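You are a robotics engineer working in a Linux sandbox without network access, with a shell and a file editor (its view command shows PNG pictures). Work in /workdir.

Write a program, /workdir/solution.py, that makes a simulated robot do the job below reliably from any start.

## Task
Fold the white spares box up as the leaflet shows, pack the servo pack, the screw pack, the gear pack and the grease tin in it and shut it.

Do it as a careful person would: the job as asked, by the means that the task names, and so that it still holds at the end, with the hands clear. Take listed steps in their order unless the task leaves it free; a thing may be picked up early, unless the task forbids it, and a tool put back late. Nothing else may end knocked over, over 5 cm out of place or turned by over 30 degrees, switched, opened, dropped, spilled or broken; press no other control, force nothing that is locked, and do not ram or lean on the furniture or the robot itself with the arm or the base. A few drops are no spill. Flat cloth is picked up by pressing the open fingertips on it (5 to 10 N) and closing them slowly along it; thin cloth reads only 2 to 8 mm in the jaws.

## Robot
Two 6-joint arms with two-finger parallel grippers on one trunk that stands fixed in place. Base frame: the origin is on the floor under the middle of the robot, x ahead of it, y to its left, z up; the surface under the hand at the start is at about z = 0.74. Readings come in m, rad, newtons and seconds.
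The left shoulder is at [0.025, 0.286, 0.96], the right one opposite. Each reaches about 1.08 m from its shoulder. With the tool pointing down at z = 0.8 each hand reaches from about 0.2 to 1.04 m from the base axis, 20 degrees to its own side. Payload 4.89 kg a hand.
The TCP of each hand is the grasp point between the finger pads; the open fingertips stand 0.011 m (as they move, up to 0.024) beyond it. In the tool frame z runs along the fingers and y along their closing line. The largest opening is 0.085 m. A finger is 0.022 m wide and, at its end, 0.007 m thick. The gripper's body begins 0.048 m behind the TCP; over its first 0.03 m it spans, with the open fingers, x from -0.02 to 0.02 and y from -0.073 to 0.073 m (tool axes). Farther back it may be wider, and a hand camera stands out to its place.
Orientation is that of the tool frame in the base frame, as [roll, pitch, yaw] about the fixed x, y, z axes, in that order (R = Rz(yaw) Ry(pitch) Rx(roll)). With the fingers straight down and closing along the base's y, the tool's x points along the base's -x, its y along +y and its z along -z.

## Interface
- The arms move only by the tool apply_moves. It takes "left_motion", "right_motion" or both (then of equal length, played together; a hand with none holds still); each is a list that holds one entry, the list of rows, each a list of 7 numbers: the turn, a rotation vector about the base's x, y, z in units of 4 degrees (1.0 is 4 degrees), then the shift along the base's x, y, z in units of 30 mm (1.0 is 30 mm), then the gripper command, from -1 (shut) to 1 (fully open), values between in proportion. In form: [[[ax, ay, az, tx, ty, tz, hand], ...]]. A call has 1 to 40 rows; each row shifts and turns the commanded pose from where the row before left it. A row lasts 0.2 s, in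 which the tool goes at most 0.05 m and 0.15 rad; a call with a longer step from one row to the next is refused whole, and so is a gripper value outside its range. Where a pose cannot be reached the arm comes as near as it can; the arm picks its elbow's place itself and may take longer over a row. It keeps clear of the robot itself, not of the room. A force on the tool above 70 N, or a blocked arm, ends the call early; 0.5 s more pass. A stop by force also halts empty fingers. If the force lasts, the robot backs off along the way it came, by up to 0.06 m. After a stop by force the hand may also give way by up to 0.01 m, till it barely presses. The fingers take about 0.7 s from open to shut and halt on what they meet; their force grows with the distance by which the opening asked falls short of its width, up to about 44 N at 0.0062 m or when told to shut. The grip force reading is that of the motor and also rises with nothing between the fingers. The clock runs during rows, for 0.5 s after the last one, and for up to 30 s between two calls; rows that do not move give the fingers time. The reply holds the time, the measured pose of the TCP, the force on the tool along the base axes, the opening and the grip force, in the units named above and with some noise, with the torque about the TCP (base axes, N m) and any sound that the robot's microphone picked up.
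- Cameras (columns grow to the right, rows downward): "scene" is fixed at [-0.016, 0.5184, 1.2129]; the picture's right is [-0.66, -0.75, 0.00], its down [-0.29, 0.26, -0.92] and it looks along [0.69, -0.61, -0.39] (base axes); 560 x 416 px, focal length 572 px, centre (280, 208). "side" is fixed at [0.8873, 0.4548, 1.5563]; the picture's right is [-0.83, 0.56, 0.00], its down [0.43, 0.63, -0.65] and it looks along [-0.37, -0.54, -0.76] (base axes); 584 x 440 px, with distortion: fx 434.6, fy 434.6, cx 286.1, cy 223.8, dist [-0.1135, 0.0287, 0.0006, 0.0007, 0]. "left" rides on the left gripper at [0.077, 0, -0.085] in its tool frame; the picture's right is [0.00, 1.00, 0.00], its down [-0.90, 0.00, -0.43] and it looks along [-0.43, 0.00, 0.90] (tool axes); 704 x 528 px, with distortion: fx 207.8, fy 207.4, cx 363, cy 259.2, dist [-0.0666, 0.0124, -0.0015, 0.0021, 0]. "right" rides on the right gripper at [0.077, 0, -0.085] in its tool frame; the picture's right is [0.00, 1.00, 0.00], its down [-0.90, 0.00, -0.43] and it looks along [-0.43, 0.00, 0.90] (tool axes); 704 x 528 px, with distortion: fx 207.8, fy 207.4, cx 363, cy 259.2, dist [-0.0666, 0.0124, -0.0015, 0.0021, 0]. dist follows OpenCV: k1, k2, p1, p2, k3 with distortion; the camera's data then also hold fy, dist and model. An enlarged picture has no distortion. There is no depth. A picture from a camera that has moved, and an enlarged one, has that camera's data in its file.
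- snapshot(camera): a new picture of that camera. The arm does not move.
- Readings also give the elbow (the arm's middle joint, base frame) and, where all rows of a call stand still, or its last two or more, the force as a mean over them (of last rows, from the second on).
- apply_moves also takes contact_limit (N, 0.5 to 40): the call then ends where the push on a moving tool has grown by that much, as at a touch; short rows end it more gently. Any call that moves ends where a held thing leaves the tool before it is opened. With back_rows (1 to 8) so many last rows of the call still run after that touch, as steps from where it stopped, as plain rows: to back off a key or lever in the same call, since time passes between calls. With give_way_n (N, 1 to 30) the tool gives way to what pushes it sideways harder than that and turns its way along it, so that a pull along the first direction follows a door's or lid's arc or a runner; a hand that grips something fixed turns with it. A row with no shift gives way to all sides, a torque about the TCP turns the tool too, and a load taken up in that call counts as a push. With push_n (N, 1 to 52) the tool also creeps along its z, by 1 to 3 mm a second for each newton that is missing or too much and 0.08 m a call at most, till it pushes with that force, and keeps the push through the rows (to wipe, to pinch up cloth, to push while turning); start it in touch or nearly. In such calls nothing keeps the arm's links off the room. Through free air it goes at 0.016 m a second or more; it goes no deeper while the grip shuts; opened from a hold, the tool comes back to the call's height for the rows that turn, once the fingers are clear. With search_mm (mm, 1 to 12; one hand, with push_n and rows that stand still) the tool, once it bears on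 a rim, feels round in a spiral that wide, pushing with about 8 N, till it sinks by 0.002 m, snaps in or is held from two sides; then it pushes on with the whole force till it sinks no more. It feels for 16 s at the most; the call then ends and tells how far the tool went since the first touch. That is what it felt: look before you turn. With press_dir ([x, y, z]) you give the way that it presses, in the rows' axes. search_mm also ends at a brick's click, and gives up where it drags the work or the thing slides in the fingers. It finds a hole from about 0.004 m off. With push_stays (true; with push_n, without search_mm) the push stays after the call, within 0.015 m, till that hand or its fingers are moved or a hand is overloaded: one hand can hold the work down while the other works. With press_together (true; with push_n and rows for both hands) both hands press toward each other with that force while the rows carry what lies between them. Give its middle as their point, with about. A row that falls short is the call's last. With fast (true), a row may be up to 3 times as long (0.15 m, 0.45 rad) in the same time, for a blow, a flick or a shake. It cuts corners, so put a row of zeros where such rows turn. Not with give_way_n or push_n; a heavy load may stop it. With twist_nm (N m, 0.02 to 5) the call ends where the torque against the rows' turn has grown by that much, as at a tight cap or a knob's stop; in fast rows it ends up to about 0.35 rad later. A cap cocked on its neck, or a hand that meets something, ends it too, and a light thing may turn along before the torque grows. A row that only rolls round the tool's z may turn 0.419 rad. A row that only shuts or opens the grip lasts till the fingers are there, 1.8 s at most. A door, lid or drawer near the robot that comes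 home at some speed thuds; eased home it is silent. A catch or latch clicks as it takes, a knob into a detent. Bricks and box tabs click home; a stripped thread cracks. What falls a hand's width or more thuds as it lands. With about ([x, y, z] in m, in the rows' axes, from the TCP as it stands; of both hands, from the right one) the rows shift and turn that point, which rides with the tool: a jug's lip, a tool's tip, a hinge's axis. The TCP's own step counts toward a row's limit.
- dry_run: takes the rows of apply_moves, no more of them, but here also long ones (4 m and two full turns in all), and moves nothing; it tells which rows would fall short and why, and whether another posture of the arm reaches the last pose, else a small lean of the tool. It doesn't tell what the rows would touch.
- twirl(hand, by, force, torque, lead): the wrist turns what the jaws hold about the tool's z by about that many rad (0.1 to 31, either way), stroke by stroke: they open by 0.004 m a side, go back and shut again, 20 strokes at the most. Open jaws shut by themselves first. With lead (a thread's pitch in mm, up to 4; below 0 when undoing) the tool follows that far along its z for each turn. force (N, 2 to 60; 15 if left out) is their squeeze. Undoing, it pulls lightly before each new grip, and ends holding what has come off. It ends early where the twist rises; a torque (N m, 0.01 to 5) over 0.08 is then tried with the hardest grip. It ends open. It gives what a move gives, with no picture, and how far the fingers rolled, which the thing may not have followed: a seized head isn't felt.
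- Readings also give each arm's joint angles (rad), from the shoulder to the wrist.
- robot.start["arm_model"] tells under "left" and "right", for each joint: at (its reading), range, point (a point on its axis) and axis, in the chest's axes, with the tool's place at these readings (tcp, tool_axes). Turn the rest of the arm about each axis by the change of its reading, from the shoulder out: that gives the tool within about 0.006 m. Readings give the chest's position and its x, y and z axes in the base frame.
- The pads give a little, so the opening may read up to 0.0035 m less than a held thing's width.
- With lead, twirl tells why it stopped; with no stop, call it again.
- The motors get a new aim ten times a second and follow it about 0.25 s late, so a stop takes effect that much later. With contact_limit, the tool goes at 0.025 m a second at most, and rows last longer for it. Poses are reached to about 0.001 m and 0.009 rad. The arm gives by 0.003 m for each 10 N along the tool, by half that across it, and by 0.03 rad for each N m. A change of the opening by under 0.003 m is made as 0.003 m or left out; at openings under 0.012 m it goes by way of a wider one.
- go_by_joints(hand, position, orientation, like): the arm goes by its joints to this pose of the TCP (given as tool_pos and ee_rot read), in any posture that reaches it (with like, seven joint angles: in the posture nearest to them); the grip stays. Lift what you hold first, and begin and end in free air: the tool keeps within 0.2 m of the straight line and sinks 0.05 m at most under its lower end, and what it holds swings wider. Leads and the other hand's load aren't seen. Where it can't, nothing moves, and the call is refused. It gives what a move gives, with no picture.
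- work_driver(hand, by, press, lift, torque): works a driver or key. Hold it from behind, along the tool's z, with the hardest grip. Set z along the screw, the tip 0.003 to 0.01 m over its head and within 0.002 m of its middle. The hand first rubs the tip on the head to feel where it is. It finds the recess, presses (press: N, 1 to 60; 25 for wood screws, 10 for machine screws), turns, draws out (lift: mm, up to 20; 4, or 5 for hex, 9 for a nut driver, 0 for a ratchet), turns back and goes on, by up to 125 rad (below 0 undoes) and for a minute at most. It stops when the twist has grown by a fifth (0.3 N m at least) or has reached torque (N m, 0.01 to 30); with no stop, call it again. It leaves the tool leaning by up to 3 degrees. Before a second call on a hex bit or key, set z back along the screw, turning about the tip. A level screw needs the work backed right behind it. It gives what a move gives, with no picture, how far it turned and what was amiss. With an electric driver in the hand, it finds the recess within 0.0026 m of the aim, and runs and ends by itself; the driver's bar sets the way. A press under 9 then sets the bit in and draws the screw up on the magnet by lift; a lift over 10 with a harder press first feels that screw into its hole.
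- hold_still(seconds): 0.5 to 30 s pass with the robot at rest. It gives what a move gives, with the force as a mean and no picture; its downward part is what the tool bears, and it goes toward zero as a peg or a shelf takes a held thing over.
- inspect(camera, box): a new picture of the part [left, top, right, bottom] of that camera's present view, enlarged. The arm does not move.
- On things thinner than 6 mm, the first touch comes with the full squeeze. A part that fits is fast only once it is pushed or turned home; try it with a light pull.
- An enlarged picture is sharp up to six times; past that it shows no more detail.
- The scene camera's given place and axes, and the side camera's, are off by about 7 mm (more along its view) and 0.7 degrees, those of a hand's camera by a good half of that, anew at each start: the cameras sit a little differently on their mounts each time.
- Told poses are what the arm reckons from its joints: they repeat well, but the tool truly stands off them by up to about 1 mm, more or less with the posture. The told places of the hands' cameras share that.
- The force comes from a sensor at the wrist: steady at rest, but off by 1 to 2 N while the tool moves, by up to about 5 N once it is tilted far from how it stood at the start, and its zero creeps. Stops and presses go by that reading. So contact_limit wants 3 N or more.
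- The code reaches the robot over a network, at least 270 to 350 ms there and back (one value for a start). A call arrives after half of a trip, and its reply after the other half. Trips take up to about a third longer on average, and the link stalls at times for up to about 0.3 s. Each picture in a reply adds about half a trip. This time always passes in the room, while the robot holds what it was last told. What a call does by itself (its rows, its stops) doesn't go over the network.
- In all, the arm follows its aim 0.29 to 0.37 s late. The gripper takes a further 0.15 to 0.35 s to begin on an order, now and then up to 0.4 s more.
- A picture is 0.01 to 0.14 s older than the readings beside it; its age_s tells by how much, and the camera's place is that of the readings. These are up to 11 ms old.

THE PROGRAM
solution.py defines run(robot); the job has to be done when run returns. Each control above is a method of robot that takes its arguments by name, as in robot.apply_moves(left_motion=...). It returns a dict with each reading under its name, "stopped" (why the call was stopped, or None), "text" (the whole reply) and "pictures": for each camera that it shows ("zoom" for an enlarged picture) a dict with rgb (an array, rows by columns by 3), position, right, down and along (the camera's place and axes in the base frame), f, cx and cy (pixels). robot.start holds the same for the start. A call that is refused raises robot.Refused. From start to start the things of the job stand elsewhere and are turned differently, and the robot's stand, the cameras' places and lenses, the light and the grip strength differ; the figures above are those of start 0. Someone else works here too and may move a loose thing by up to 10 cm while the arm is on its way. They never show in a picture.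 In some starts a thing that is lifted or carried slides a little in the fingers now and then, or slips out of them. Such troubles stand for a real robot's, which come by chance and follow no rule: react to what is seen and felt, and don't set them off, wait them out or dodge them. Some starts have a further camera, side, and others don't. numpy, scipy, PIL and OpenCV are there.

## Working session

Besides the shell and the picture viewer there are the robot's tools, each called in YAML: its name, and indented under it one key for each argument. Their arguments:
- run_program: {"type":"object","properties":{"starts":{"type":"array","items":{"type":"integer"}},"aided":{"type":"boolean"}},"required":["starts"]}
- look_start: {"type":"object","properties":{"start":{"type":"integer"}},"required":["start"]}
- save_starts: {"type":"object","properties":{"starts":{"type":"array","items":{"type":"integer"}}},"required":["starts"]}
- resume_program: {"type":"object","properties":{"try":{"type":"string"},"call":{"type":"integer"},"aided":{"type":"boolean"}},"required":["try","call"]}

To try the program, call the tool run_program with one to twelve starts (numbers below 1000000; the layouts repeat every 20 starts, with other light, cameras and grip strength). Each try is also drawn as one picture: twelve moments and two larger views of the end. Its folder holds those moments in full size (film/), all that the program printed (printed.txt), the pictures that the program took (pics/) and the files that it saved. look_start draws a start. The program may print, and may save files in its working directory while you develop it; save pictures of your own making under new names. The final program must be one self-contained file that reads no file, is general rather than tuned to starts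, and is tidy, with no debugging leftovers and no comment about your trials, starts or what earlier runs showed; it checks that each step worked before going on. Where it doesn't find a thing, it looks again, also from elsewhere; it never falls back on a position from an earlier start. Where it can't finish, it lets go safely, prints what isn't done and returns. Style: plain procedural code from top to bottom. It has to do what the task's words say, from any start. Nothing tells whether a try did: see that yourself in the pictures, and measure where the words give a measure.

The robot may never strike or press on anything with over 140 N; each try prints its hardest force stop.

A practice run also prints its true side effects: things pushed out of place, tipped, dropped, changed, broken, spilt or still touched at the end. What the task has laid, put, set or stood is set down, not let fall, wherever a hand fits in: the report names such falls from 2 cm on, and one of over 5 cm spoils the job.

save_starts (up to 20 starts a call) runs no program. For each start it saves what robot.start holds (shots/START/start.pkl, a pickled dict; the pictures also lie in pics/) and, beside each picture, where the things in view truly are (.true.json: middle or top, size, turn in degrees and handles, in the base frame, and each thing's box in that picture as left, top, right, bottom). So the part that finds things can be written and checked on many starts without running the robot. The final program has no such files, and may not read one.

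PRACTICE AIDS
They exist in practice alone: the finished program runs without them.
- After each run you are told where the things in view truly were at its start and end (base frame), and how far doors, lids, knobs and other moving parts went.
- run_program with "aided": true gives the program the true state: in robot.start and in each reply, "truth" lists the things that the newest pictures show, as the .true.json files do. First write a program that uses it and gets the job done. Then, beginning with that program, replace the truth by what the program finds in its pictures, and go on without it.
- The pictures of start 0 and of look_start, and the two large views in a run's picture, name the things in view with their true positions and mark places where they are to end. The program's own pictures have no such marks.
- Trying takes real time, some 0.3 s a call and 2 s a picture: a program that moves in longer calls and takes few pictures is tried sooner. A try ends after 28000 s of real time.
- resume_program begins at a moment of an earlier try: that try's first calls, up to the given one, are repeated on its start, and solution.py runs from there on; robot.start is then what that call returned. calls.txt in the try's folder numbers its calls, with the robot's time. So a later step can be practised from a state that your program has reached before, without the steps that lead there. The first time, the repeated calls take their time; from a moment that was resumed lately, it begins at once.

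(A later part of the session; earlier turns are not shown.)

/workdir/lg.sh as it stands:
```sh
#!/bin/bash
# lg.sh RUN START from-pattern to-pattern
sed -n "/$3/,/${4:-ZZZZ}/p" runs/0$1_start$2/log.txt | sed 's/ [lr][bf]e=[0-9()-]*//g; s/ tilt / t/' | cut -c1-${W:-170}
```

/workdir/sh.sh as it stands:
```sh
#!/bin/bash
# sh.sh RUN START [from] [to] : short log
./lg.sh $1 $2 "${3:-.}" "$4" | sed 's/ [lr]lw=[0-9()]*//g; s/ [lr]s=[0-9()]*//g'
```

run_program:
  starts: [8,16,14,6,18,19,11,2]
  aided: true

```text
start 8: the program ran to its end; ended at 885 s after 330 calls; force stops 0; side effects: none; picture: runs/051_start8/film.png
truly, at the start (base frame, m): white spares box middle [0.578, 0.034, 0.741], turned -57.0 degrees; servo pack middle [0.531, 0.259, 0.75], turned -169.0 degrees; white spares box inside top [0.579, 0.035, 0.743], turned -57.0 degrees; screw pack middle [0.502, -0.236, 0.748], turned -50.0 degrees; gear pack middle [0.701, 0.315, 0.748], turned 55.0 degrees; grease tin middle [0.418, -0.159, 0.748], turned -2.0 degrees; white spares box right front ear middle [0.562, -0.104, 0.741], turned to -0.0 degrees (shut 90.0, open 0.0); white spares box right side middle [0.636, -0.056, 0.741], turned to -0.0 degrees (shut 90.0, open 0.0); white spares box wall top middle [0.48, -0.029, 0.741], turned to -0.0 degrees (shut 90.0, open 0.0); white spares box front wall middle [0.504, -0.014, 0.741], turned to -0.0 degrees (shut 90.0, open 0.0); white spares box inner wall middle [0.456, -0.045, 0.741], turned to -0.0 degrees (shut 90.0, open 0.0); white spares box right back ear middle [0.708, -0.009, 0.741], turned to 0.0 degrees (shut 90.0, open 0.0); ring bearing middle [0.5, -0.385, 0.745], turned -90.0 degrees; turntable middle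 [0.62, -0.415, 0.766], turned -90.0 degrees; white spares box back wall middle [0.651, 0.081, 0.741], turned to -0.0 degrees (shut 90.0, open 0.0); white spares box left front ear middle [0.446, 0.076, 0.741], turned to -0.0 degrees (shut 90.0, open 0.0)
truly, at the end (base frame, m): white spares box middle [0.526, 0.046, 0.741], turned -91.0 degrees; servo pack middle [0.506, 0.079, 0.753], turned -90.0 degrees; white spares box inside top [0.528, 0.046, 0.743], turned -91.0 degrees; screw pack middle [0.551, 0.076, 0.751], turned -91.0 degrees; gear pack middle [0.504, 0.014, 0.751], turned 88.0 degrees; grease tin middle [0.547, 0.013, 0.751], turned -5.0 degrees; white spares box right back ear middle [0.584, -0.009, 0.767], turned to 89.5 degrees (shut 90.0, open 0.0); white spares box left back ear middle [0.586, 0.098, 0.767], turned to 89.5 degrees (shut 90.0, open 0.0); white spares box left lid wing middle [0.533, 0.123, 0.772], turned to 88.5 degrees (shut 90.0, open 0.0); white spares box right lid wing middle [0.53, -0.032, 0.772], turned to 88.3 degrees (shut 90.0, open 0.0); white spares box left side middle [0.528, 0.127, 0.767], turned to 89.6 degrees (shut 90.0, open 0.0); white spares box right side middle [0.525, -0.036, 0.767], turned to 89.6 degrees (shut 90.0, open 0.0); white spares box back wall middle [0.589, 0.044, 0.767], turned to 87.6 degrees (shut 90.0, open 0.0); white spares box lid middle [0.533, 0.046, 0.791], turned to 94.2 degrees (shut 90.0, open 0.0); white spares box left front ear middle [0.469, 0.099, 0.767], turned to 89.6 degrees (shut 90.0, open 0.0); white spares box right front ear middle [0.467, -0.005, 0.767], turned to 89.6 degrees (shut 90.0, open 0.0)
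truly, parts that move: white spares box right front ear turns from 90 (shut) to 0 (open) degrees: -0 at the start, -42.7 to 153 on the way, 89.6 at the end; white spares box right side turns from 90 (shut) to 0 (open) degrees: -0 at the start, -0 to 152 on the way, 89.6 at the end; white spares box wall top turns from 90 (shut) to 0 (open) degrees: -0 at the start, -0 to 87.8 on the way, 85.2 at the end; white spares box front wall turns from 90 (shut) to 0 (open) degrees: -0 at the start, -0 to 90.6 on the way, 89.4 at the end; white spares box inner wall turns from 90 (shut) to 0 (open) degrees: -0 at the start, -0 to 127 on the way, 94 at the end; white spares box right back ear turns from 90 (shut) to 0 (open) degrees: 0 at the start, -43.1 to 151.1 on the way, 89.5 at the end; white spares box back wall turns from 90 (shut) to 0 (open) degrees: -0 at the start, -1.4 to 90.5 on the way, 87.6 at the end; white spares box left front ear turns from 90 (shut) to 0 (open) degrees: -0 at the start, -40.3 to 153.1 on the way, 89.6 at the end
The box is folded, packed and shut.

start 16: the program ran to its end; ended at 888 s after 325 calls; force stops 0; side effects: none; picture: runs/051_start16/film.png
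truly, at the start (base frame, m): white spares box middle [0.573, 0.023, 0.741], turned -58.0 degrees; servo pack middle [0.714, 0.28, 0.75], turned 173.0 degrees; white spares box inside top [0.575, 0.024, 0.743], turned -58.0 degrees; screw pack middle [0.686, -0.258, 0.748], turned -156.0 degrees; gear pack middle [0.507, 0.199, 0.748], turned -90.0 degrees; grease tin middle [0.662, -0.158, 0.748], turned -166.0 degrees; white spares box left lid wing middle [0.67, 0.194, 0.741], turned to 0.0 degrees (shut 90.0, open 0.0); white spares box right front ear middle [0.555, -0.114, 0.741], turned to -0.0 degrees (shut 90.0, open 0.0); white spares box lid flap middle [0.783, 0.152, 0.741], turned to 0.0 degrees (shut 90.0, open 0.0); white spares box lid middle [0.717, 0.111, 0.741], turned to -0.0 degrees (shut 90.0, open 0.0); white spares box right side middle [0.629, -0.069, 0.741], turned to -0.0 degrees (shut 90.0, open 0.0); white spares box left back ear middle [0.591, 0.159, 0.741], turned to 0.0 degrees (shut 90.0, open 0.0); white spares box wall top middle [0.474, -0.038, 0.741], turned to -0.0 degrees (shut 90.0, open 0.0); white spares box inner wall middle [0.45, -0.053, 0.741], turned to -0.0 degrees (shut 90.0, open 0.0); white spares box front wall middle [0.499, -0.023, 0.741], turned to -0.0 degrees (shut 90.0, open 0.0); white spares box back wall middle [0.648, 0.068, 0.741], turned to -0.0 degrees (shut 90.0, open 0.0)
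truly, at the end (base frame, m): white spares box middle [0.526, 0.045, 0.741], turned -92.0 degrees; servo pack middle [0.505, 0.08, 0.753], turned 90.0 degrees; white spares box inside top [0.528, 0.045, 0.743], turned -92.0 degrees; screw pack middle [0.551, 0.074, 0.751], turned -92.0 degrees; gear pack middle [0.502, 0.015, 0.751], turned -92.0 degrees; grease tin middle [0.547, 0.016, 0.751], turned -168.0 degrees; white spares box right lid wing middle [0.529, -0.033, 0.772], turned to 88.1 degrees (shut 90.0, open 0.0); white spares box left lid wing middle [0.533, 0.122, 0.772], turned to 88.2 degrees (shut 90.0, open 0.0); white spares box left side middle [0.528, 0.126, 0.767], turned to 89.5 degrees (shut 90.0, open 0.0); white spares box right side middle [0.524, -0.037, 0.767], turned to 89.5 degrees (shut 90.0, open 0.0); white spares box right back ear middle [0.583, -0.01, 0.767], turned to 89.5 degrees (shut 90.0, open 0.0); white spares box left back ear middle [0.586, 0.096, 0.767], turned to 89.5 degrees (shut 90.0, open 0.0); white spares box lid middle [0.533, 0.045, 0.791], turned to 94.0 degrees (shut 90.0, open 0.0); white spares box wall top middle [0.468, 0.046, 0.793], turned to 88.1 degrees (shut 90.0, open 0.0); white spares box back wall middle [0.589, 0.043, 0.767], turned to 87.6 degrees (shut 90.0, open 0.0); white spares box left front ear middle [0.469, 0.099, 0.767], turned to 89.6 degrees (shut 90.0, open 0.0)
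truly, parts that move: white spares box left lid wing turns from 90 (shut) to 0 (open) degrees: 0 at the start, 0 to 117.8 on the way, 88.2 at the end; white spares box right front ear turns from 90 (shut) to 0 (open) degrees: -0 at the start, -39.7 to 151.1 on the way, 89.6 at the end; white spares box lid flap turns from 90 (shut) to 0 (open) degrees: 0 at the start, 0 to 101.4 on the way, 85.7 at the end; white spares box lid turns from 90 (shut) to 0 (open) degrees: -0 at the start, -0.1 to 94 on the way, 94 at the end; white spares box right side turns from 90 (shut) to 0 (open) degrees: -0 at the start, -0 to 151.2 on the way, 89.5 at the end; white spares box left back ear turns from 90 (shut) to 0 (open) degrees: 0 at the start, -40.2 to 152.5 on the way, 89.5 at the end; white spares box wall top turns from 90 (shut) to 0 (open) degrees: -0 at the start, -0.6 to 93.5 on the way, 88.1 at the end; white spares box inner wall turns from 90 (shut) to 0 (open) degrees: -0 at the start, -1.3 to 109.3 on the way, 91.1 at the end
The box is folded, packed and shut.

start 14: the program ran to its end; ended at 888 s after 328 calls; force stops 0; side effects: none; picture: runs/051_start14/film.png
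truly, at the start (base frame, m): white spares box middle [0.522, -0.01, 0.741], turned -100.0 degrees; servo pack middle [0.729, 0.175, 0.75], turned -23.0 degrees; white spares box inside top [0.524, -0.01, 0.743], turned -100.0 degrees; screw pack middle [0.396, -0.177, 0.748], turned -82.0 degrees; gear pack middle [0.625, 0.203, 0.748], turned 49.0 degrees; grease tin middle [0.613, -0.224, 0.748], turned 167.0 degrees; white spares box right back ear middle [0.589, -0.13, 0.741], turned to 0.0 degrees (shut 90.0, open 0.0); white spares box right side middle [0.503, -0.115, 0.741], turned to -0.0 degrees (shut 90.0, open 0.0); white spares box right lid wing middle [0.675, -0.134, 0.741], turned to 0.0 degrees (shut 90.0, open 0.0); ring bearing middle [0.5, -0.435, 0.745], turned -90.0 degrees; white spares box right front ear middle [0.417, -0.1, 0.741], turned to -0.0 degrees (shut 90.0, open 0.0); turntable middle [0.62, -0.465, 0.766], turned -90.0 degrees; white spares box back wall middle [0.608, -0.025, 0.741], turned to -0.0 degrees (shut 90.0, open 0.0); white spares box left back ear middle [0.626, 0.08, 0.741], turned to 0.0 degrees (shut 90.0, open 0.0); white spares box left side middle [0.541, 0.096, 0.741], turned to -0.0 degrees (shut 90.0, open 0.0); white spares box lid middle [0.689, -0.039, 0.741], turned to -0.0 degrees (shut 90.0, open 0.0)
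truly, at the end (base frame, m): white spares box middle [0.527, 0.046, 0.741], turned -91.0 degrees; servo pack middle [0.506, 0.078, 0.753], turned 90.0 degrees; white spares box inside top [0.529, 0.046, 0.743], turned -91.0 degrees; screw pack middle [0.553, 0.075, 0.751], turned -91.0 degrees; gear pack middle [0.505, 0.013, 0.751], turned 89.0 degrees; grease tin middle [0.551, 0.011, 0.751], turned 166.0 degrees; white spares box right back ear middle [0.585, -0.008, 0.767], turned to 89.6 degrees (shut 90.0, open 0.0); white spares box left back ear middle [0.587, 0.098, 0.767], turned to 89.6 degrees (shut 90.0, open 0.0); white spares box right lid wing middle [0.531, -0.032, 0.772], turned to 88.6 degrees (shut 90.0, open 0.0); white spares box left lid wing middle [0.533, 0.123, 0.772], turned to 88.7 degrees (shut 90.0, open 0.0); white spares box right side middle [0.526, -0.036, 0.767], turned to 89.6 degrees (shut 90.0, open 0.0); white spares box left side middle [0.529, 0.127, 0.767], turned to 89.6 degrees (shut 90.0, open 0.0); white spares box back wall middle [0.59, 0.045, 0.767], turned to 87.6 degrees (shut 90.0, open 0.0); white spares box lid middle [0.535, 0.046, 0.79], turned to 94.4 degrees (shut 90.0, open 0.0); white spares box left front ear middle [0.47, 0.099, 0.767], turned to 89.6 degrees (shut 90.0, open 0.0); white spares box right front ear middle [0.468, -0.006, 0.767], turned to 89.6 degrees (shut 90.0, open 0.0)
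truly, parts that move: white spares box right back ear turns from 90 (shut) to 0 (open) degrees: 0 at the start, -38.5 to 152.6 on the way, 89.6 at the end; white spares box right side turns from 90 (shut) to 0 (open) degrees: -0 at the start, -0 to 150.8 on the way, 89.6 at the end; white spares box right lid wing turns from 90 (shut) to 0 (open) degrees: 0 at the start, 0 to 124.7 on the way, 88.6 at the end; white spares box right front ear turns from 90 (shut) to 0 (open) degrees: -0 at the start, -38 to 152.3 on the way, 89.6 at the end; white spares box back wall turns from 90 (shut) to 0 (open) degrees: -0 at the start, -1.1 to 90.5 on the way, 87.6 at the end; white spares box left back ear turns from 90 (shut) to 0 (open) degrees: 0 at the start, -38.6 to 151.5 on the way, 89.6 at the end; white spares box left side turns from 90 (shut) to 0 (open) degrees: -0 at the start, -0 to 150.8 on the way, 89.6 at the end; white spares box lid turns from 90 (shut) to 0 (open) degrees: -0 at the start, -0.1 to 94.4 on the way, 94.4 at the end
The box is folded, packed and shut.

start 6: the program ran to its end; ended at 831 s after 310 calls; force stops 0; side effects: none; picture: runs/051_start6/film.png
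truly, at the start (base frame, m): white spares box middle [0.518, 0.015, 0.741], turned -84.0 degrees; servo pack middle [0.478, 0.298, 0.75], turned -94.0 degrees; white spares box inside top [0.52, 0.016, 0.743], turned -84.0 degrees; screw pack middle [0.461, -0.191, 0.748], turned -69.0 degrees; gear pack middle [0.756, 0.278, 0.748], turned 91.0 degrees; grease tin middle [0.619, -0.185, 0.748], turned -33.0 degrees; white spares box right lid wing middle [0.7, -0.061, 0.741], turned to 0.0 degrees (shut 90.0, open 0.0); white spares box right back ear middle [0.616, -0.081, 0.741], turned to 0.0 degrees (shut 90.0, open 0.0); white spares box right side middle [0.53, -0.091, 0.741], turned to -0.0 degrees (shut 90.0, open 0.0); box leaflet middle [0.914, -0.01, 0.883], turned -91.0 degrees; white spares box lid middle [0.686, 0.034, 0.741], turned to -0.0 degrees (shut 90.0, open 0.0); white spares box back wall middle [0.605, 0.025, 0.741], turned to -0.0 degrees (shut 90.0, open 0.0); white spares box lid flap middle [0.763, 0.043, 0.741], turned to 0.0 degrees (shut 90.0, open 0.0); white spares box left side middle [0.506, 0.122, 0.741], turned to -0.0 degrees (shut 90.0, open 0.0); white spares box left back ear middle [0.593, 0.131, 0.741], turned to 0.0 degrees (shut 90.0, open 0.0); white spares box right front ear middle [0.443, -0.101, 0.741], turned to -0.0 degrees (shut 90.0, open 0.0)
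truly, at the end (base frame, m): white spares box middle [0.522, 0.049, 0.741], turned -90.0 degrees; servo pack middle [0.499, 0.082, 0.753], turned -88.0 degrees; white spares box inside top [0.524, 0.049, 0.743], turned -90.0 degrees; screw pack middle [0.543, 0.079, 0.751], turned -90.0 degrees; gear pack middle [0.502, 0.016, 0.751], turned 90.0 degrees; grease tin middle [0.543, 0.015, 0.751], turned -34.0 degrees; white spares box right back ear middle [0.58, -0.004, 0.767], turned to 89.5 degrees (shut 90.0, open 0.0); white spares box left back ear middle [0.58, 0.102, 0.767], turned to 89.5 degrees (shut 90.0, open 0.0); white spares box right lid wing middle [0.527, -0.029, 0.771], turned to 88.2 degrees (shut 90.0, open 0.0); white spares box left lid wing middle [0.527, 0.127, 0.771], turned to 88.0 degrees (shut 90.0, open 0.0); white spares box right side middle [0.522, -0.033, 0.767], turned to 89.7 degrees (shut 90.0, open 0.0); white spares box left side middle [0.522, 0.131, 0.767], turned to 89.7 degrees (shut 90.0, open 0.0); white spares box back wall middle [0.584, 0.049, 0.767], turned to 87.6 degrees (shut 90.0, open 0.0); white spares box lid middle [0.529, 0.049, 0.79], turned to 94.9 degrees (shut 90.0, open 0.0); white spares box right front ear middle [0.464, -0.004, 0.767], turned to 89.6 degrees (shut 90.0, open 0.0); white spares box left front ear middle [0.463, 0.101, 0.767], turned to 89.6 degrees (shut 90.0, open 0.0)
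truly, parts that move: white spares box right lid wing turns from 90 (shut) to 0 (open) degrees: 0 at the start, 0 to 120.3 on the way, 88.2 at the end; white spares box right back ear turns from 90 (shut) to 0 (open) degrees: 0 at the start, -48 to 152.3 on the way, 89.5 at the end; white spares box right side turns from 90 (shut) to 0 (open) degrees: -0 at the start, -0 to 153.3 on the way, 89.7 at the end; white spares box lid turns from 90 (shut) to 0 (open) degrees: -0 at the start, -0.1 to 94.9 on the way, 94.9 at the end; white spares box back wall turns from 90 (shut) to 0 (open) degrees: -0 at the start, -0.6 to 90.5 on the way, 87.6 at the end; white spares box lid flap turns from 90 (shut) to 0 (open) degrees: 0 at the start, 0 to 107.7 on the way, 84.8 at the end; white spares box left side turns from 90 (shut) to 0 (open) degrees: -0 at the start, -0 to 152.8 on the way, 89.7 at the end; white spares box left back ear turns from 90 (shut) to 0 (open) degrees: 0 at the start, -46.1 to 153.3 on the way, 89.5 at the end
The box is folded, packed and shut.

start 18: the program ran to its end; ended at 898 s after 330 calls; force stops 0; side effects: none; picture: runs/051_start18/film.png
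truly, at the start (base frame, m): white spares box middle [0.619, 0.141, 0.741], turned -100.0 degrees; servo pack middle [0.464, 0.41, 0.75], turned 139.0 degrees; white spares box inside top [0.621, 0.141, 0.743], turned -100.0 degrees; screw pack middle [0.738, -0.116, 0.748], turned -19.0 degrees; gear pack middle [0.816, 0.286, 0.748], turned -117.0 degrees; grease tin middle [0.5, -0.013, 0.748], turned -112.0 degrees; white spares box left side middle [0.637, 0.247, 0.741], turned to -0.0 degrees (shut 90.0, open 0.0); white spares box left front ear middle [0.551, 0.262, 0.741], turned to -0.0 degrees (shut 90.0, open 0.0); white spares box left back ear middle [0.723, 0.232, 0.741], turned to 0.0 degrees (shut 90.0, open 0.0); white spares box right back ear middle [0.686, 0.021, 0.741], turned to 0.0 degrees (shut 90.0, open 0.0); white spares box right side middle [0.601, 0.036, 0.741], turned to -0.0 degrees (shut 90.0, open 0.0); white spares box right lid wing middle [0.772, 0.018, 0.741], turned to 0.0 degrees (shut 90.0, open 0.0); turntable middle [0.67, -0.365, 0.766], turned -90.0 degrees; white spares box left lid wing middle [0.805, 0.206, 0.741], turned to 0.0 degrees (shut 90.0, open 0.0); ring bearing middle [0.55, -0.335, 0.745], turned -90.0 degrees; white spares box front wall middle [0.533, 0.156, 0.741], turned to -0.0 degrees (shut 90.0, open 0.0)
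truly, at the end (base frame, m): white spares box middle [0.527, 0.045, 0.741], turned -90.0 degrees; servo pack middle [0.506, 0.076, 0.753], turned 91.0 degrees; white spares box inside top [0.529, 0.045, 0.743], turned -90.0 degrees; screw pack middle [0.552, 0.075, 0.751], turned 90.0 degrees; gear pack middle [0.508, 0.011, 0.751], turned -90.0 degrees; grease tin middle [0.549, 0.012, 0.751], turned -111.0 degrees; white spares box right back ear middle [0.586, -0.008, 0.767], turned to 89.5 degrees (shut 90.0, open 0.0); white spares box left back ear middle [0.586, 0.098, 0.767], turned to 89.5 degrees (shut 90.0, open 0.0); white spares box right lid wing middle [0.532, -0.033, 0.772], turned to 88.1 degrees (shut 90.0, open 0.0); white spares box left lid wing middle [0.532, 0.122, 0.772], turned to 88.3 degrees (shut 90.0, open 0.0); white spares box right side middle [0.528, -0.037, 0.767], turned to 89.6 degrees (shut 90.0, open 0.0); white spares box left side middle [0.527, 0.126, 0.767], turned to 89.6 degrees (shut 90.0, open 0.0); white spares box lid middle [0.535, 0.045, 0.791], turned to 94.2 degrees (shut 90.0, open 0.0); white spares box back wall middle [0.59, 0.045, 0.767], turned to 87.6 degrees (shut 90.0, open 0.0); white spares box right front ear middle [0.469, -0.008, 0.767], turned to 89.6 degrees (shut 90.0, open 0.0); white spares box left front ear middle [0.469, 0.097, 0.767], turned to 89.6 degrees (shut 90.0, open 0.0)
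truly, parts that move: white spares box left side turns from 90 (shut) to 0 (open) degrees: -0 at the start, -0 to 151.2 on the way, 89.6 at the end; white spares box left front ear turns from 90 (shut) to 0 (open) degrees: -0 at the start, -39.6 to 151 on the way, 89.6 at the end; white spares box left back ear turns from 90 (shut) to 0 (open) degrees: 0 at the start, -40 to 151.4 on the way, 89.5 at the end; white spares box right back ear turns from 90 (shut) to 0 (open) degrees: 0 at the start, -38.4 to 150.7 on the way, 89.5 at the end; white spares box right side turns from 90 (shut) to 0 (open) degrees: -0 at the start, -0 to 150.8 on the way, 89.6 at the end; white spares box right lid wing turns from 90 (shut) to 0 (open) degrees: 0 at the start, 0 to 119 on the way, 88.1 at the end; white spares box left lid wing turns from 90 (shut) to 0 (open) degrees: 0 at the start, 0 to 117.6 on the way, 88.3 at the end; white spares box front wall turns from 90 (shut) to 0 (open) degrees: -0 at the start, -0 to 90.5 on the way, 89.4 at the end
The box is folded, packed and shut.

start 19: the program ran to its end; ended at 799 s after 292 calls; force stops 0; side effects: none; picture: runs/051_start19/film.png
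truly, at the start (base frame, m): white spares box middle [0.569, 0.09, 0.741], turned -74.0 degrees; servo pack middle [0.503, 0.323, 0.75], turned 28.0 degrees; white spares box inside top [0.57, 0.091, 0.743], turned -74.0 degrees; screw pack middle [0.571, -0.236, 0.748], turned -15.0 degrees; gear pack middle [0.481, 0.243, 0.748], turned 15.0 degrees; grease tin middle [0.753, -0.1, 0.748], turned -72.0 degrees; white spares box right front ear middle [0.513, -0.036, 0.741], turned to -0.0 degrees (shut 90.0, open 0.0); white spares box right side middle [0.597, -0.013, 0.741], turned to 0.0 degrees (shut 90.0, open 0.0); white spares box left side middle [0.54, 0.194, 0.741], turned to -0.0 degrees (shut 90.0, open 0.0); white spares box left back ear middle [0.623, 0.217, 0.741], turned to 0.0 degrees (shut 90.0, open 0.0); white spares box left front ear middle [0.455, 0.17, 0.741], turned to -0.0 degrees (shut 90.0, open 0.0); white spares box right back ear middle [0.681, 0.011, 0.741], turned to 0.0 degrees (shut 90.0, open 0.0); white spares box front wall middle [0.484, 0.067, 0.741], turned to -0.0 degrees (shut 90.0, open 0.0); white spares box left lid wing middle [0.708, 0.229, 0.741], turned to 0.0 degrees (shut 90.0, open 0.0); white spares box wall top middle [0.457, 0.059, 0.741], turned to -0.0 degrees (shut 90.0, open 0.0); white spares box inner wall middle [0.429, 0.051, 0.741], turned to -0.0 degrees (shut 90.0, open 0.0)
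truly, at the end (base frame, m): white spares box middle [0.525, 0.048, 0.741], turned -90.0 degrees; servo pack middle [0.502, 0.078, 0.753], turned 91.0 degrees; white spares box inside top [0.527, 0.048, 0.743], turned -90.0 degrees; screw pack middle [0.549, 0.078, 0.751], turned 90.0 degrees; gear pack middle [0.502, 0.014, 0.751], turned 90.0 degrees; grease tin middle [0.547, 0.015, 0.751], turned -132.0 degrees; white spares box right back ear middle [0.584, -0.005, 0.767], turned to 89.5 degrees (shut 90.0, open 0.0); white spares box left back ear middle [0.583, 0.102, 0.767], turned to 89.5 degrees (shut 90.0, open 0.0); white spares box right lid wing middle [0.531, -0.029, 0.771], turned to 88.5 degrees (shut 90.0, open 0.0); white spares box left lid wing middle [0.53, 0.126, 0.771], turned to 88.8 degrees (shut 90.0, open 0.0); white spares box right side middle [0.526, -0.034, 0.767], turned to 89.7 degrees (shut 90.0, open 0.0); white spares box left side middle [0.525, 0.13, 0.767], turned to 89.7 degrees (shut 90.0, open 0.0); white spares box back wall middle [0.588, 0.049, 0.767], turned to 87.6 degrees (shut 90.0, open 0.0); white spares box lid middle [0.532, 0.048, 0.79], turned to 94.8 degrees (shut 90.0, open 0.0); white spares box right front ear middle [0.467, -0.005, 0.767], turned to 89.6 degrees (shut 90.0, open 0.0); white spares box left front ear middle [0.467, 0.1, 0.767], turned to 89.6 degrees (shut 90.0, open 0.0)
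truly, parts that move: white spares box right front ear turns from 90 (shut) to 0 (open) degrees: -0 at the start, -42.9 to 152 on the way, 89.6 at the end; white spares box right side turns from 90 (shut) to 0 (open) degrees: 0 at the start, 0 to 152 on the way, 89.7 at the end; white spares box left side turns from 90 (shut) to 0 (open) degrees: -0 at the start, -0 to 151.2 on the way, 89.7 at the end; white spares box left back ear turns from 90 (shut) to 0 (open) degrees: 0 at the start, -40.1 to 151.4 on the way, 89.5 at the end; white spares box left front ear turns from 90 (shut) to 0 (open) degrees: -0 at the start, -39.7 to 151.8 on the way, 89.6 at the end; white spares box right back ear turns from 90 (shut) to 0 (open) degrees: 0 at the start, -43.3 to 153.2 on the way, 89.5 at the end; white spares box front wall turns from 90 (shut) to 0 (open) degrees: -0 at the start, -0 to 90.5 on the way, 89.4 at the end; white spares box left lid wing turns from 90 (shut) to 0 (open) degrees: 0 at the start, 0 to 120 on the way, 88.8 at the end
The box is folded, packed and shut.

start 11: the program ran to its end; ended at 886 s after 311 calls; force stops 0; side effects: none; picture: runs/051_start11/film.png
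truly, at the start (base frame, m): white spares box middle [0.584, -0.014, 0.741], turned 121.0 degrees; servo pack middle [0.561, 0.268, 0.75], turned -46.0 degrees; white spares box inside top [0.583, -0.015, 0.743], turned 121.0 degrees; screw pack middle [0.747, -0.224, 0.748], turned -37.0 degrees; gear pack middle [0.786, 0.215, 0.748], turned -106.0 degrees; grease tin middle [0.641, -0.219, 0.748], turned -144.0 degrees; white spares box left lid wing middle [0.486, -0.185, 0.741], turned to 0.0 degrees (shut 90.0, open 0.0); white spares box right front ear middle [0.604, 0.123, 0.741], turned to -0.0 degrees (shut 90.0, open 0.0); white spares box left back ear middle [0.565, -0.15, 0.741], turned to 0.0 degrees (shut 90.0, open 0.0); white spares box lid middle [0.439, -0.102, 0.741], turned to -0.0 degrees (shut 90.0, open 0.0); white spares box right side middle [0.529, 0.078, 0.741], turned to -0.0 degrees (shut 90.0, open 0.0); white spares box back wall middle [0.509, -0.059, 0.741], turned to -0.0 degrees (shut 90.0, open 0.0); white spares box left side middle [0.639, -0.106, 0.741], turned to -0.0 degrees (shut 90.0, open 0.0); white spares box lid flap middle [0.373, -0.142, 0.741], turned to -0.0 degrees (shut 90.0, open 0.0); white spares box inner wall middle [0.708, 0.061, 0.741], turned to -0.0 degrees (shut 90.0, open 0.0); white spares box wall top middle [0.683, 0.046, 0.741], turned to -0.0 degrees (shut 90.0, open 0.0)
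truly, at the end (base frame, m): white spares box middle [0.528, 0.051, 0.741], turned -89.0 degrees; servo pack middle [0.504, 0.082, 0.753], turned -88.0 degrees; white spares box inside top [0.53, 0.051, 0.743], turned -89.0 degrees; screw pack middle [0.551, 0.081, 0.751], turned -89.0 degrees; gear pack middle [0.507, 0.018, 0.751], turned -89.0 degrees; grease tin middle [0.551, 0.019, 0.751], turned -143.0 degrees; white spares box right back ear middle [0.588, -0.001, 0.767], turned to 89.5 degrees (shut 90.0, open 0.0); white spares box left back ear middle [0.586, 0.105, 0.767], turned to 89.5 degrees (shut 90.0, open 0.0); white spares box right lid wing middle [0.535, -0.027, 0.772], turned to 88.0 degrees (shut 90.0, open 0.0); white spares box left lid wing middle [0.532, 0.128, 0.772], turned to 88.2 degrees (shut 90.0, open 0.0); white spares box right side middle [0.53, -0.031, 0.767], turned to 89.6 degrees (shut 90.0, open 0.0); white spares box left side middle [0.527, 0.132, 0.767], turned to 89.6 degrees (shut 90.0, open 0.0); white spares box lid middle [0.536, 0.051, 0.79], turned to 94.5 degrees (shut 90.0, open 0.0); white spares box back wall middle [0.591, 0.052, 0.767], turned to 87.6 degrees (shut 90.0, open 0.0); white spares box right front ear middle [0.471, -0.003, 0.767], turned to 89.6 degrees (shut 90.0, open 0.0); white spares box left front ear middle [0.469, 0.102, 0.767], turned to 89.6 degrees (shut 90.0, open 0.0)
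truly, parts that move: white spares box left lid wing turns from 90 (shut) to 0 (open) degrees: 0 at the start, 0 to 118 on the way, 88.2 at the end; white spares box right front ear turns from 90 (shut) to 0 (open) degrees: -0 at the start, -37.4 to 151.9 on the way, 89.6 at the end; white spares box left back ear turns from 90 (shut) to 0 (open) degrees: 0 at the start, -45.8 to 152.8 on the way, 89.5 at the end; white spares box lid turns from 90 (shut) to 0 (open) degrees: -0 at the start, -0.1 to 94.5 on the way, 94.5 at the end; white spares box right side turns from 90 (shut) to 0 (open) degrees: -0 at the start, -0 to 150.7 on the way, 89.6 at the end; white spares box back wall turns from 90 (shut) to 0 (open) degrees: -0 at the start, -0.6 to 90.5 on the way, 87.6 at the end; white spares box left side turns from 90 (shut) to 0 (open) degrees: -0 at the start, -0 to 152.7 on the way, 89.6 at the end; white spares box lid flap turns from 90 (shut) to 0 (open) degrees: -0 at the start, -0 to 102.3 on the way, 85.3 at the end
The box is folded, packed and shut.

start 2: the program ran to its end; ended at 853 s after 318 calls; force stops 0; side effects: none; picture: runs/051_start2/film.png
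truly, at the start (base frame, m): white spares box middle [0.547, 0.099, 0.741], turned -55.0 degrees; servo pack middle [0.691, 0.345, 0.75], turned 39.0 degrees; white spares box inside top [0.549, 0.1, 0.743], turned -55.0 degrees; screw pack middle [0.48, -0.17, 0.748], turned 67.0 degrees; gear pack middle [0.419, 0.258, 0.748], turned -31.0 degrees; grease tin middle [0.656, -0.195, 0.748], turned 96.0 degrees; white spares box left lid wing middle [0.633, 0.277, 0.741], turned to 0.0 degrees (shut 90.0, open 0.0); white spares box left back ear middle [0.557, 0.237, 0.741], turned to 0.0 degrees (shut 90.0, open 0.0); white spares box lid flap middle [0.749, 0.242, 0.741], turned to 0.0 degrees (shut 90.0, open 0.0); white spares box lid middle [0.686, 0.197, 0.741], turned to -0.0 degrees (shut 90.0, open 0.0); white spares box back wall middle [0.619, 0.15, 0.741], turned to -0.0 degrees (shut 90.0, open 0.0); white spares box left side middle [0.486, 0.187, 0.741], turned to -0.0 degrees (shut 90.0, open 0.0); turntable middle [0.62, -0.415, 0.766], turned -90.0 degrees; ring bearing middle [0.5, -0.385, 0.745], turned -90.0 degrees; white spares box right front ear middle [0.538, -0.038, 0.741], turned to -0.0 degrees (shut 90.0, open 0.0); box leaflet middle [0.9, 0.148, 0.883], turned -85.0 degrees
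truly, at the end (base frame, m): white spares box middle [0.515, 0.042, 0.741], turned -90.0 degrees; servo pack middle [0.493, 0.074, 0.753], turned -90.0 degrees; white spares box inside top [0.517, 0.042, 0.743], turned -90.0 degrees; screw pack middle [0.538, 0.071, 0.751], turned 89.0 degrees; gear pack middle [0.493, 0.007, 0.751], turned -91.0 degrees; grease tin middle [0.536, 0.009, 0.751], turned 96.0 degrees; white spares box left lid wing middle [0.521, 0.119, 0.771], turned to 88.5 degrees (shut 90.0, open 0.0); white spares box right lid wing middle [0.52, -0.036, 0.771], turned to 88.0 degrees (shut 90.0, open 0.0); white spares box left side middle [0.515, 0.123, 0.767], turned to 89.8 degrees (shut 90.0, open 0.0); white spares box right side middle [0.515, -0.04, 0.767], turned to 89.8 degrees (shut 90.0, open 0.0); white spares box left back ear middle [0.574, 0.094, 0.767], turned to 89.5 degrees (shut 90.0, open 0.0); white spares box right back ear middle [0.573, -0.012, 0.767], turned to 89.5 degrees (shut 90.0, open 0.0); white spares box lid middle [0.522, 0.041, 0.789], turned to 95.4 degrees (shut 90.0, open 0.0); white spares box wall top middle [0.457, 0.042, 0.793], turned to 90.3 degrees (shut 90.0, open 0.0); white spares box back wall middle [0.578, 0.041, 0.767], turned to 87.7 degrees (shut 90.0, open 0.0); white spares box left front ear middle [0.457, 0.094, 0.767], turned to 89.6 degrees (shut 90.0, open 0.0)
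truly, parts that move: white spares box left lid wing turns from 90 (shut) to 0 (open) degrees: 0 at the start, 0 to 119.2 on the way, 88.5 at the end; white spares box left back ear turns from 90 (shut) to 0 (open) degrees: 0 at the start, -40.5 to 152.5 on the way, 89.5 at the end; white spares box lid flap turns from 90 (shut) to 0 (open) degrees: 0 at the start, 0 to 105.3 on the way, 84.2 at the end; white spares box lid turns from 90 (shut) to 0 (open) degrees: -0 at the start, -0.1 to 95.4 on the way, 95.4 at the end; white spares box back wall turns from 90 (shut) to 0 (open) degrees: -0 at the start, -0.8 to 90.5 on the way, 87.7 at the end; white spares box left side turns from 90 (shut) to 0 (open) degrees: -0 at the start, -0 to 151.3 on the way, 89.8 at the end; white spares box right front ear turns from 90 (shut) to 0 (open) degrees: -0 at the start, -46.9 to 151.2 on the way, 89.6 at the end; white spares box right back ear turns from 90 (shut) to 0 (open) degrees: 0 at the start, -47.3 to 153.6 on the way, 89.5 at the end
The box is folded, packed and shut.
```

```bash
cd /workdir; for s in 8 16 14 6 18 19 11 2; do ./sh.sh 51 $s "stage 7" "stage 8" | grep -E "pinched box|front up|clicks" | tr '\n' '|'; echo;  ./sh.sh 51 $s "stage 12" "stage 13" | grep -E "look|heard|click box"; done; grep -h -E "Trouble|MOVED|False|None|searched" runs/051_*/log.txt
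```

```text
#130 pinched box [0.1 0.3 0.6] t0 fw=6 iw=67 wt=19|#133 front up box [0.1 0.3 0.6] t0 fw=39 iw=32 wt=8|  clicks 0|  clicks 2|
  >> #222 heard: click, click
#226 click box [ 1.9 -0.4 -0.1] t0 bw=24 fw=90 iw=93 wt=88
#231 look [528.   45.5 -91. ] 0.65  err [ 0.7 -0.3  0.2] fw=90(89) wt=83(87) iw=97(92) bw=23(24) lid=5(5) flap=46(46)
#245 click box [ 0.3 -1.4  0. ] t0 bw=34 fw=90 iw=94 wt=87
#250 look [526.6  45.7 -91.2] 0.66  err [ 0.6 -0.   0.2] fw=91(89) wt=83(86) iw=97(94) bw=33(34) lid=6(5) flap=46(46)
#130 pinched box [0.1 0.5 0.6] t0 fw=6 iw=12 wt=72|#133 front up box [0.3 0.  0.6] t0 fw=42 iw=3 wt=29|  clicks 2|
#217 click box [ 2.3 -0.7 -0.2] t0 bw=6 fw=90 iw=87 wt=94
#222 look [525.7  46.7 -90.8] 0.72  err [1.1 0.2 0.1] fw=90(90) wt=83(92) iw=97(87) bw=6(6) lid=7(7) flap=48(46)
#236 click box [1.4 0.9 0.3] t0 bw=34 fw=90 iw=91 wt=88
#241 look [526.   45.4 -91.1] 0.64  err [0.6 0.9 0.3] fw=91(89) wt=83(88) iw=97(91) bw=33(34) lid=6(6) flap=48(46)
#147 pinched box [-0.5  1.   0.4] t0 fw=6 iw=64 wt=20|#150 front up box [-0.5  1.1  0.6] t0 fw=40 iw=29 wt=8|  clicks 0|  clicks 2|
#243 click box [0.1 0.8 0.8] t0 bw=33 fw=90 iw=99 wt=81
#248 look [526.5  46.2 -90.6] 0.66  err [-0.1  0.9  0.3] fw=91(90) wt=83(81) iw=97(98) bw=32(33) lid=5(5) flap=48(47)
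#119 pinched box [-0.4  0.3  0.1] t0 fw=7 iw=13 wt=68|#122 front up box [-0.4 -0.7  0.1] t0 fw=41 iw=2 wt=29|  clicks 2|
#206 click box [-0.2 -1.2  0.5] t0 bw=15 fw=90 iw=86 wt=93
#211 look [523.3  49.2 -90. ] 0.64  err [ 0.1 -0.1 -0. ] fw=90(90) wt=83(93) iw=97(86) bw=14(14) lid=7(7) flap=48(46)
#225 click box [ 0.1 -0.6 -0. ] t0 bw=34 fw=90 iw=88 wt=91
#230 look [522.1  49.1 -89.8] 0.65  err [-0.1  0.8 -0.2] fw=91(89) wt=83(91) iw=97(88) bw=33(34) lid=7(6) flap=48(46)
#147 pinched box [-0.6  0.5  0.1] t0 fw=6 iw=12 wt=69|#151 front up box [ 1.2 15.5 -0.4] t0 fw=27 iw=4 wt=37|  clicks 0|  clicks 2|
#245 click box [0.2 0.4 0.1] t0 bw=35 fw=90 iw=92 wt=88
#250 look [526.8  44.2 -89.5] 0.64  err [-0.1  0.8 -0.1] fw=90(89) wt=83(88) iw=97(91) bw=34(35) lid=6(5) flap=46(46)
#119 pinched box [-0.6  0.9  0.6] t0 fw=10 iw=13 wt=62|#123 front up box [-0.6  5.2 -0.1] t0 fw=39 iw=2 wt=33|  clicks 2|
#207 click box [-0.6  0.1  0.2] t0 bw=34 fw=90 iw=90 wt=90
#212 look [526.5  46.9 -89.7] 0.66  err [-0.4  0.9  0.2] fw=91(89) wt=83(90) iw=97(89) bw=33(34) lid=3(2) flap=49(46)
#139 pinched box [-0.2  1.4  0.1] t0 fw=6 iw=12 wt=68|#142 front up box [-0.2  1.4  0.1] t0 fw=40 iw=4 wt=32|  clicks 2|
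#226 click box [-0.5  0.5  0.4] t0 bw=34 fw=90 iw=91 wt=88
#231 look [527.  50. -89.] 0.70  err [-0.1  2.  -0.2] fw=91(89) wt=83(89) iw=97(90) bw=33(34) lid=5(4) flap=48(47)
#140 pinched box [-0.6  1.9  0.3] t0 fw=9 iw=16 wt=61|#144 front up box [ 0.1 15.4 -0.2] t0 fw=29 iw=7 wt=33|  clicks 2|
#229 click box [0.2 0.2 0.4] t1 bw=34 fw=90 iw=89 wt=90
#234 look [516.3  41.9 -89.9] 0.65  err [0.1 2.8 0.3] fw=92(89) wt=83(90) iw=97(89) bw=33(34) lid=4(3) flap=49(48)
#320 look [525.5  46.1 -91.8] 0.36 searched  fw=91 wt=83 iw=97 bw=88 lid=99 flap=88 ls=94 llw=92 lfe=90 lbe=90 rs=94 rlw=92 rfe=90 rbe=90
#313 look [512.4  41.6 -90.5] 0.43 searched  fw=92 wt=83 iw=97 bw=88 lid=116 flap=88 ls=94 llw=92 lfe=90 lbe=90 rs=95 rlw=92 rfe=90 rbe=90
```

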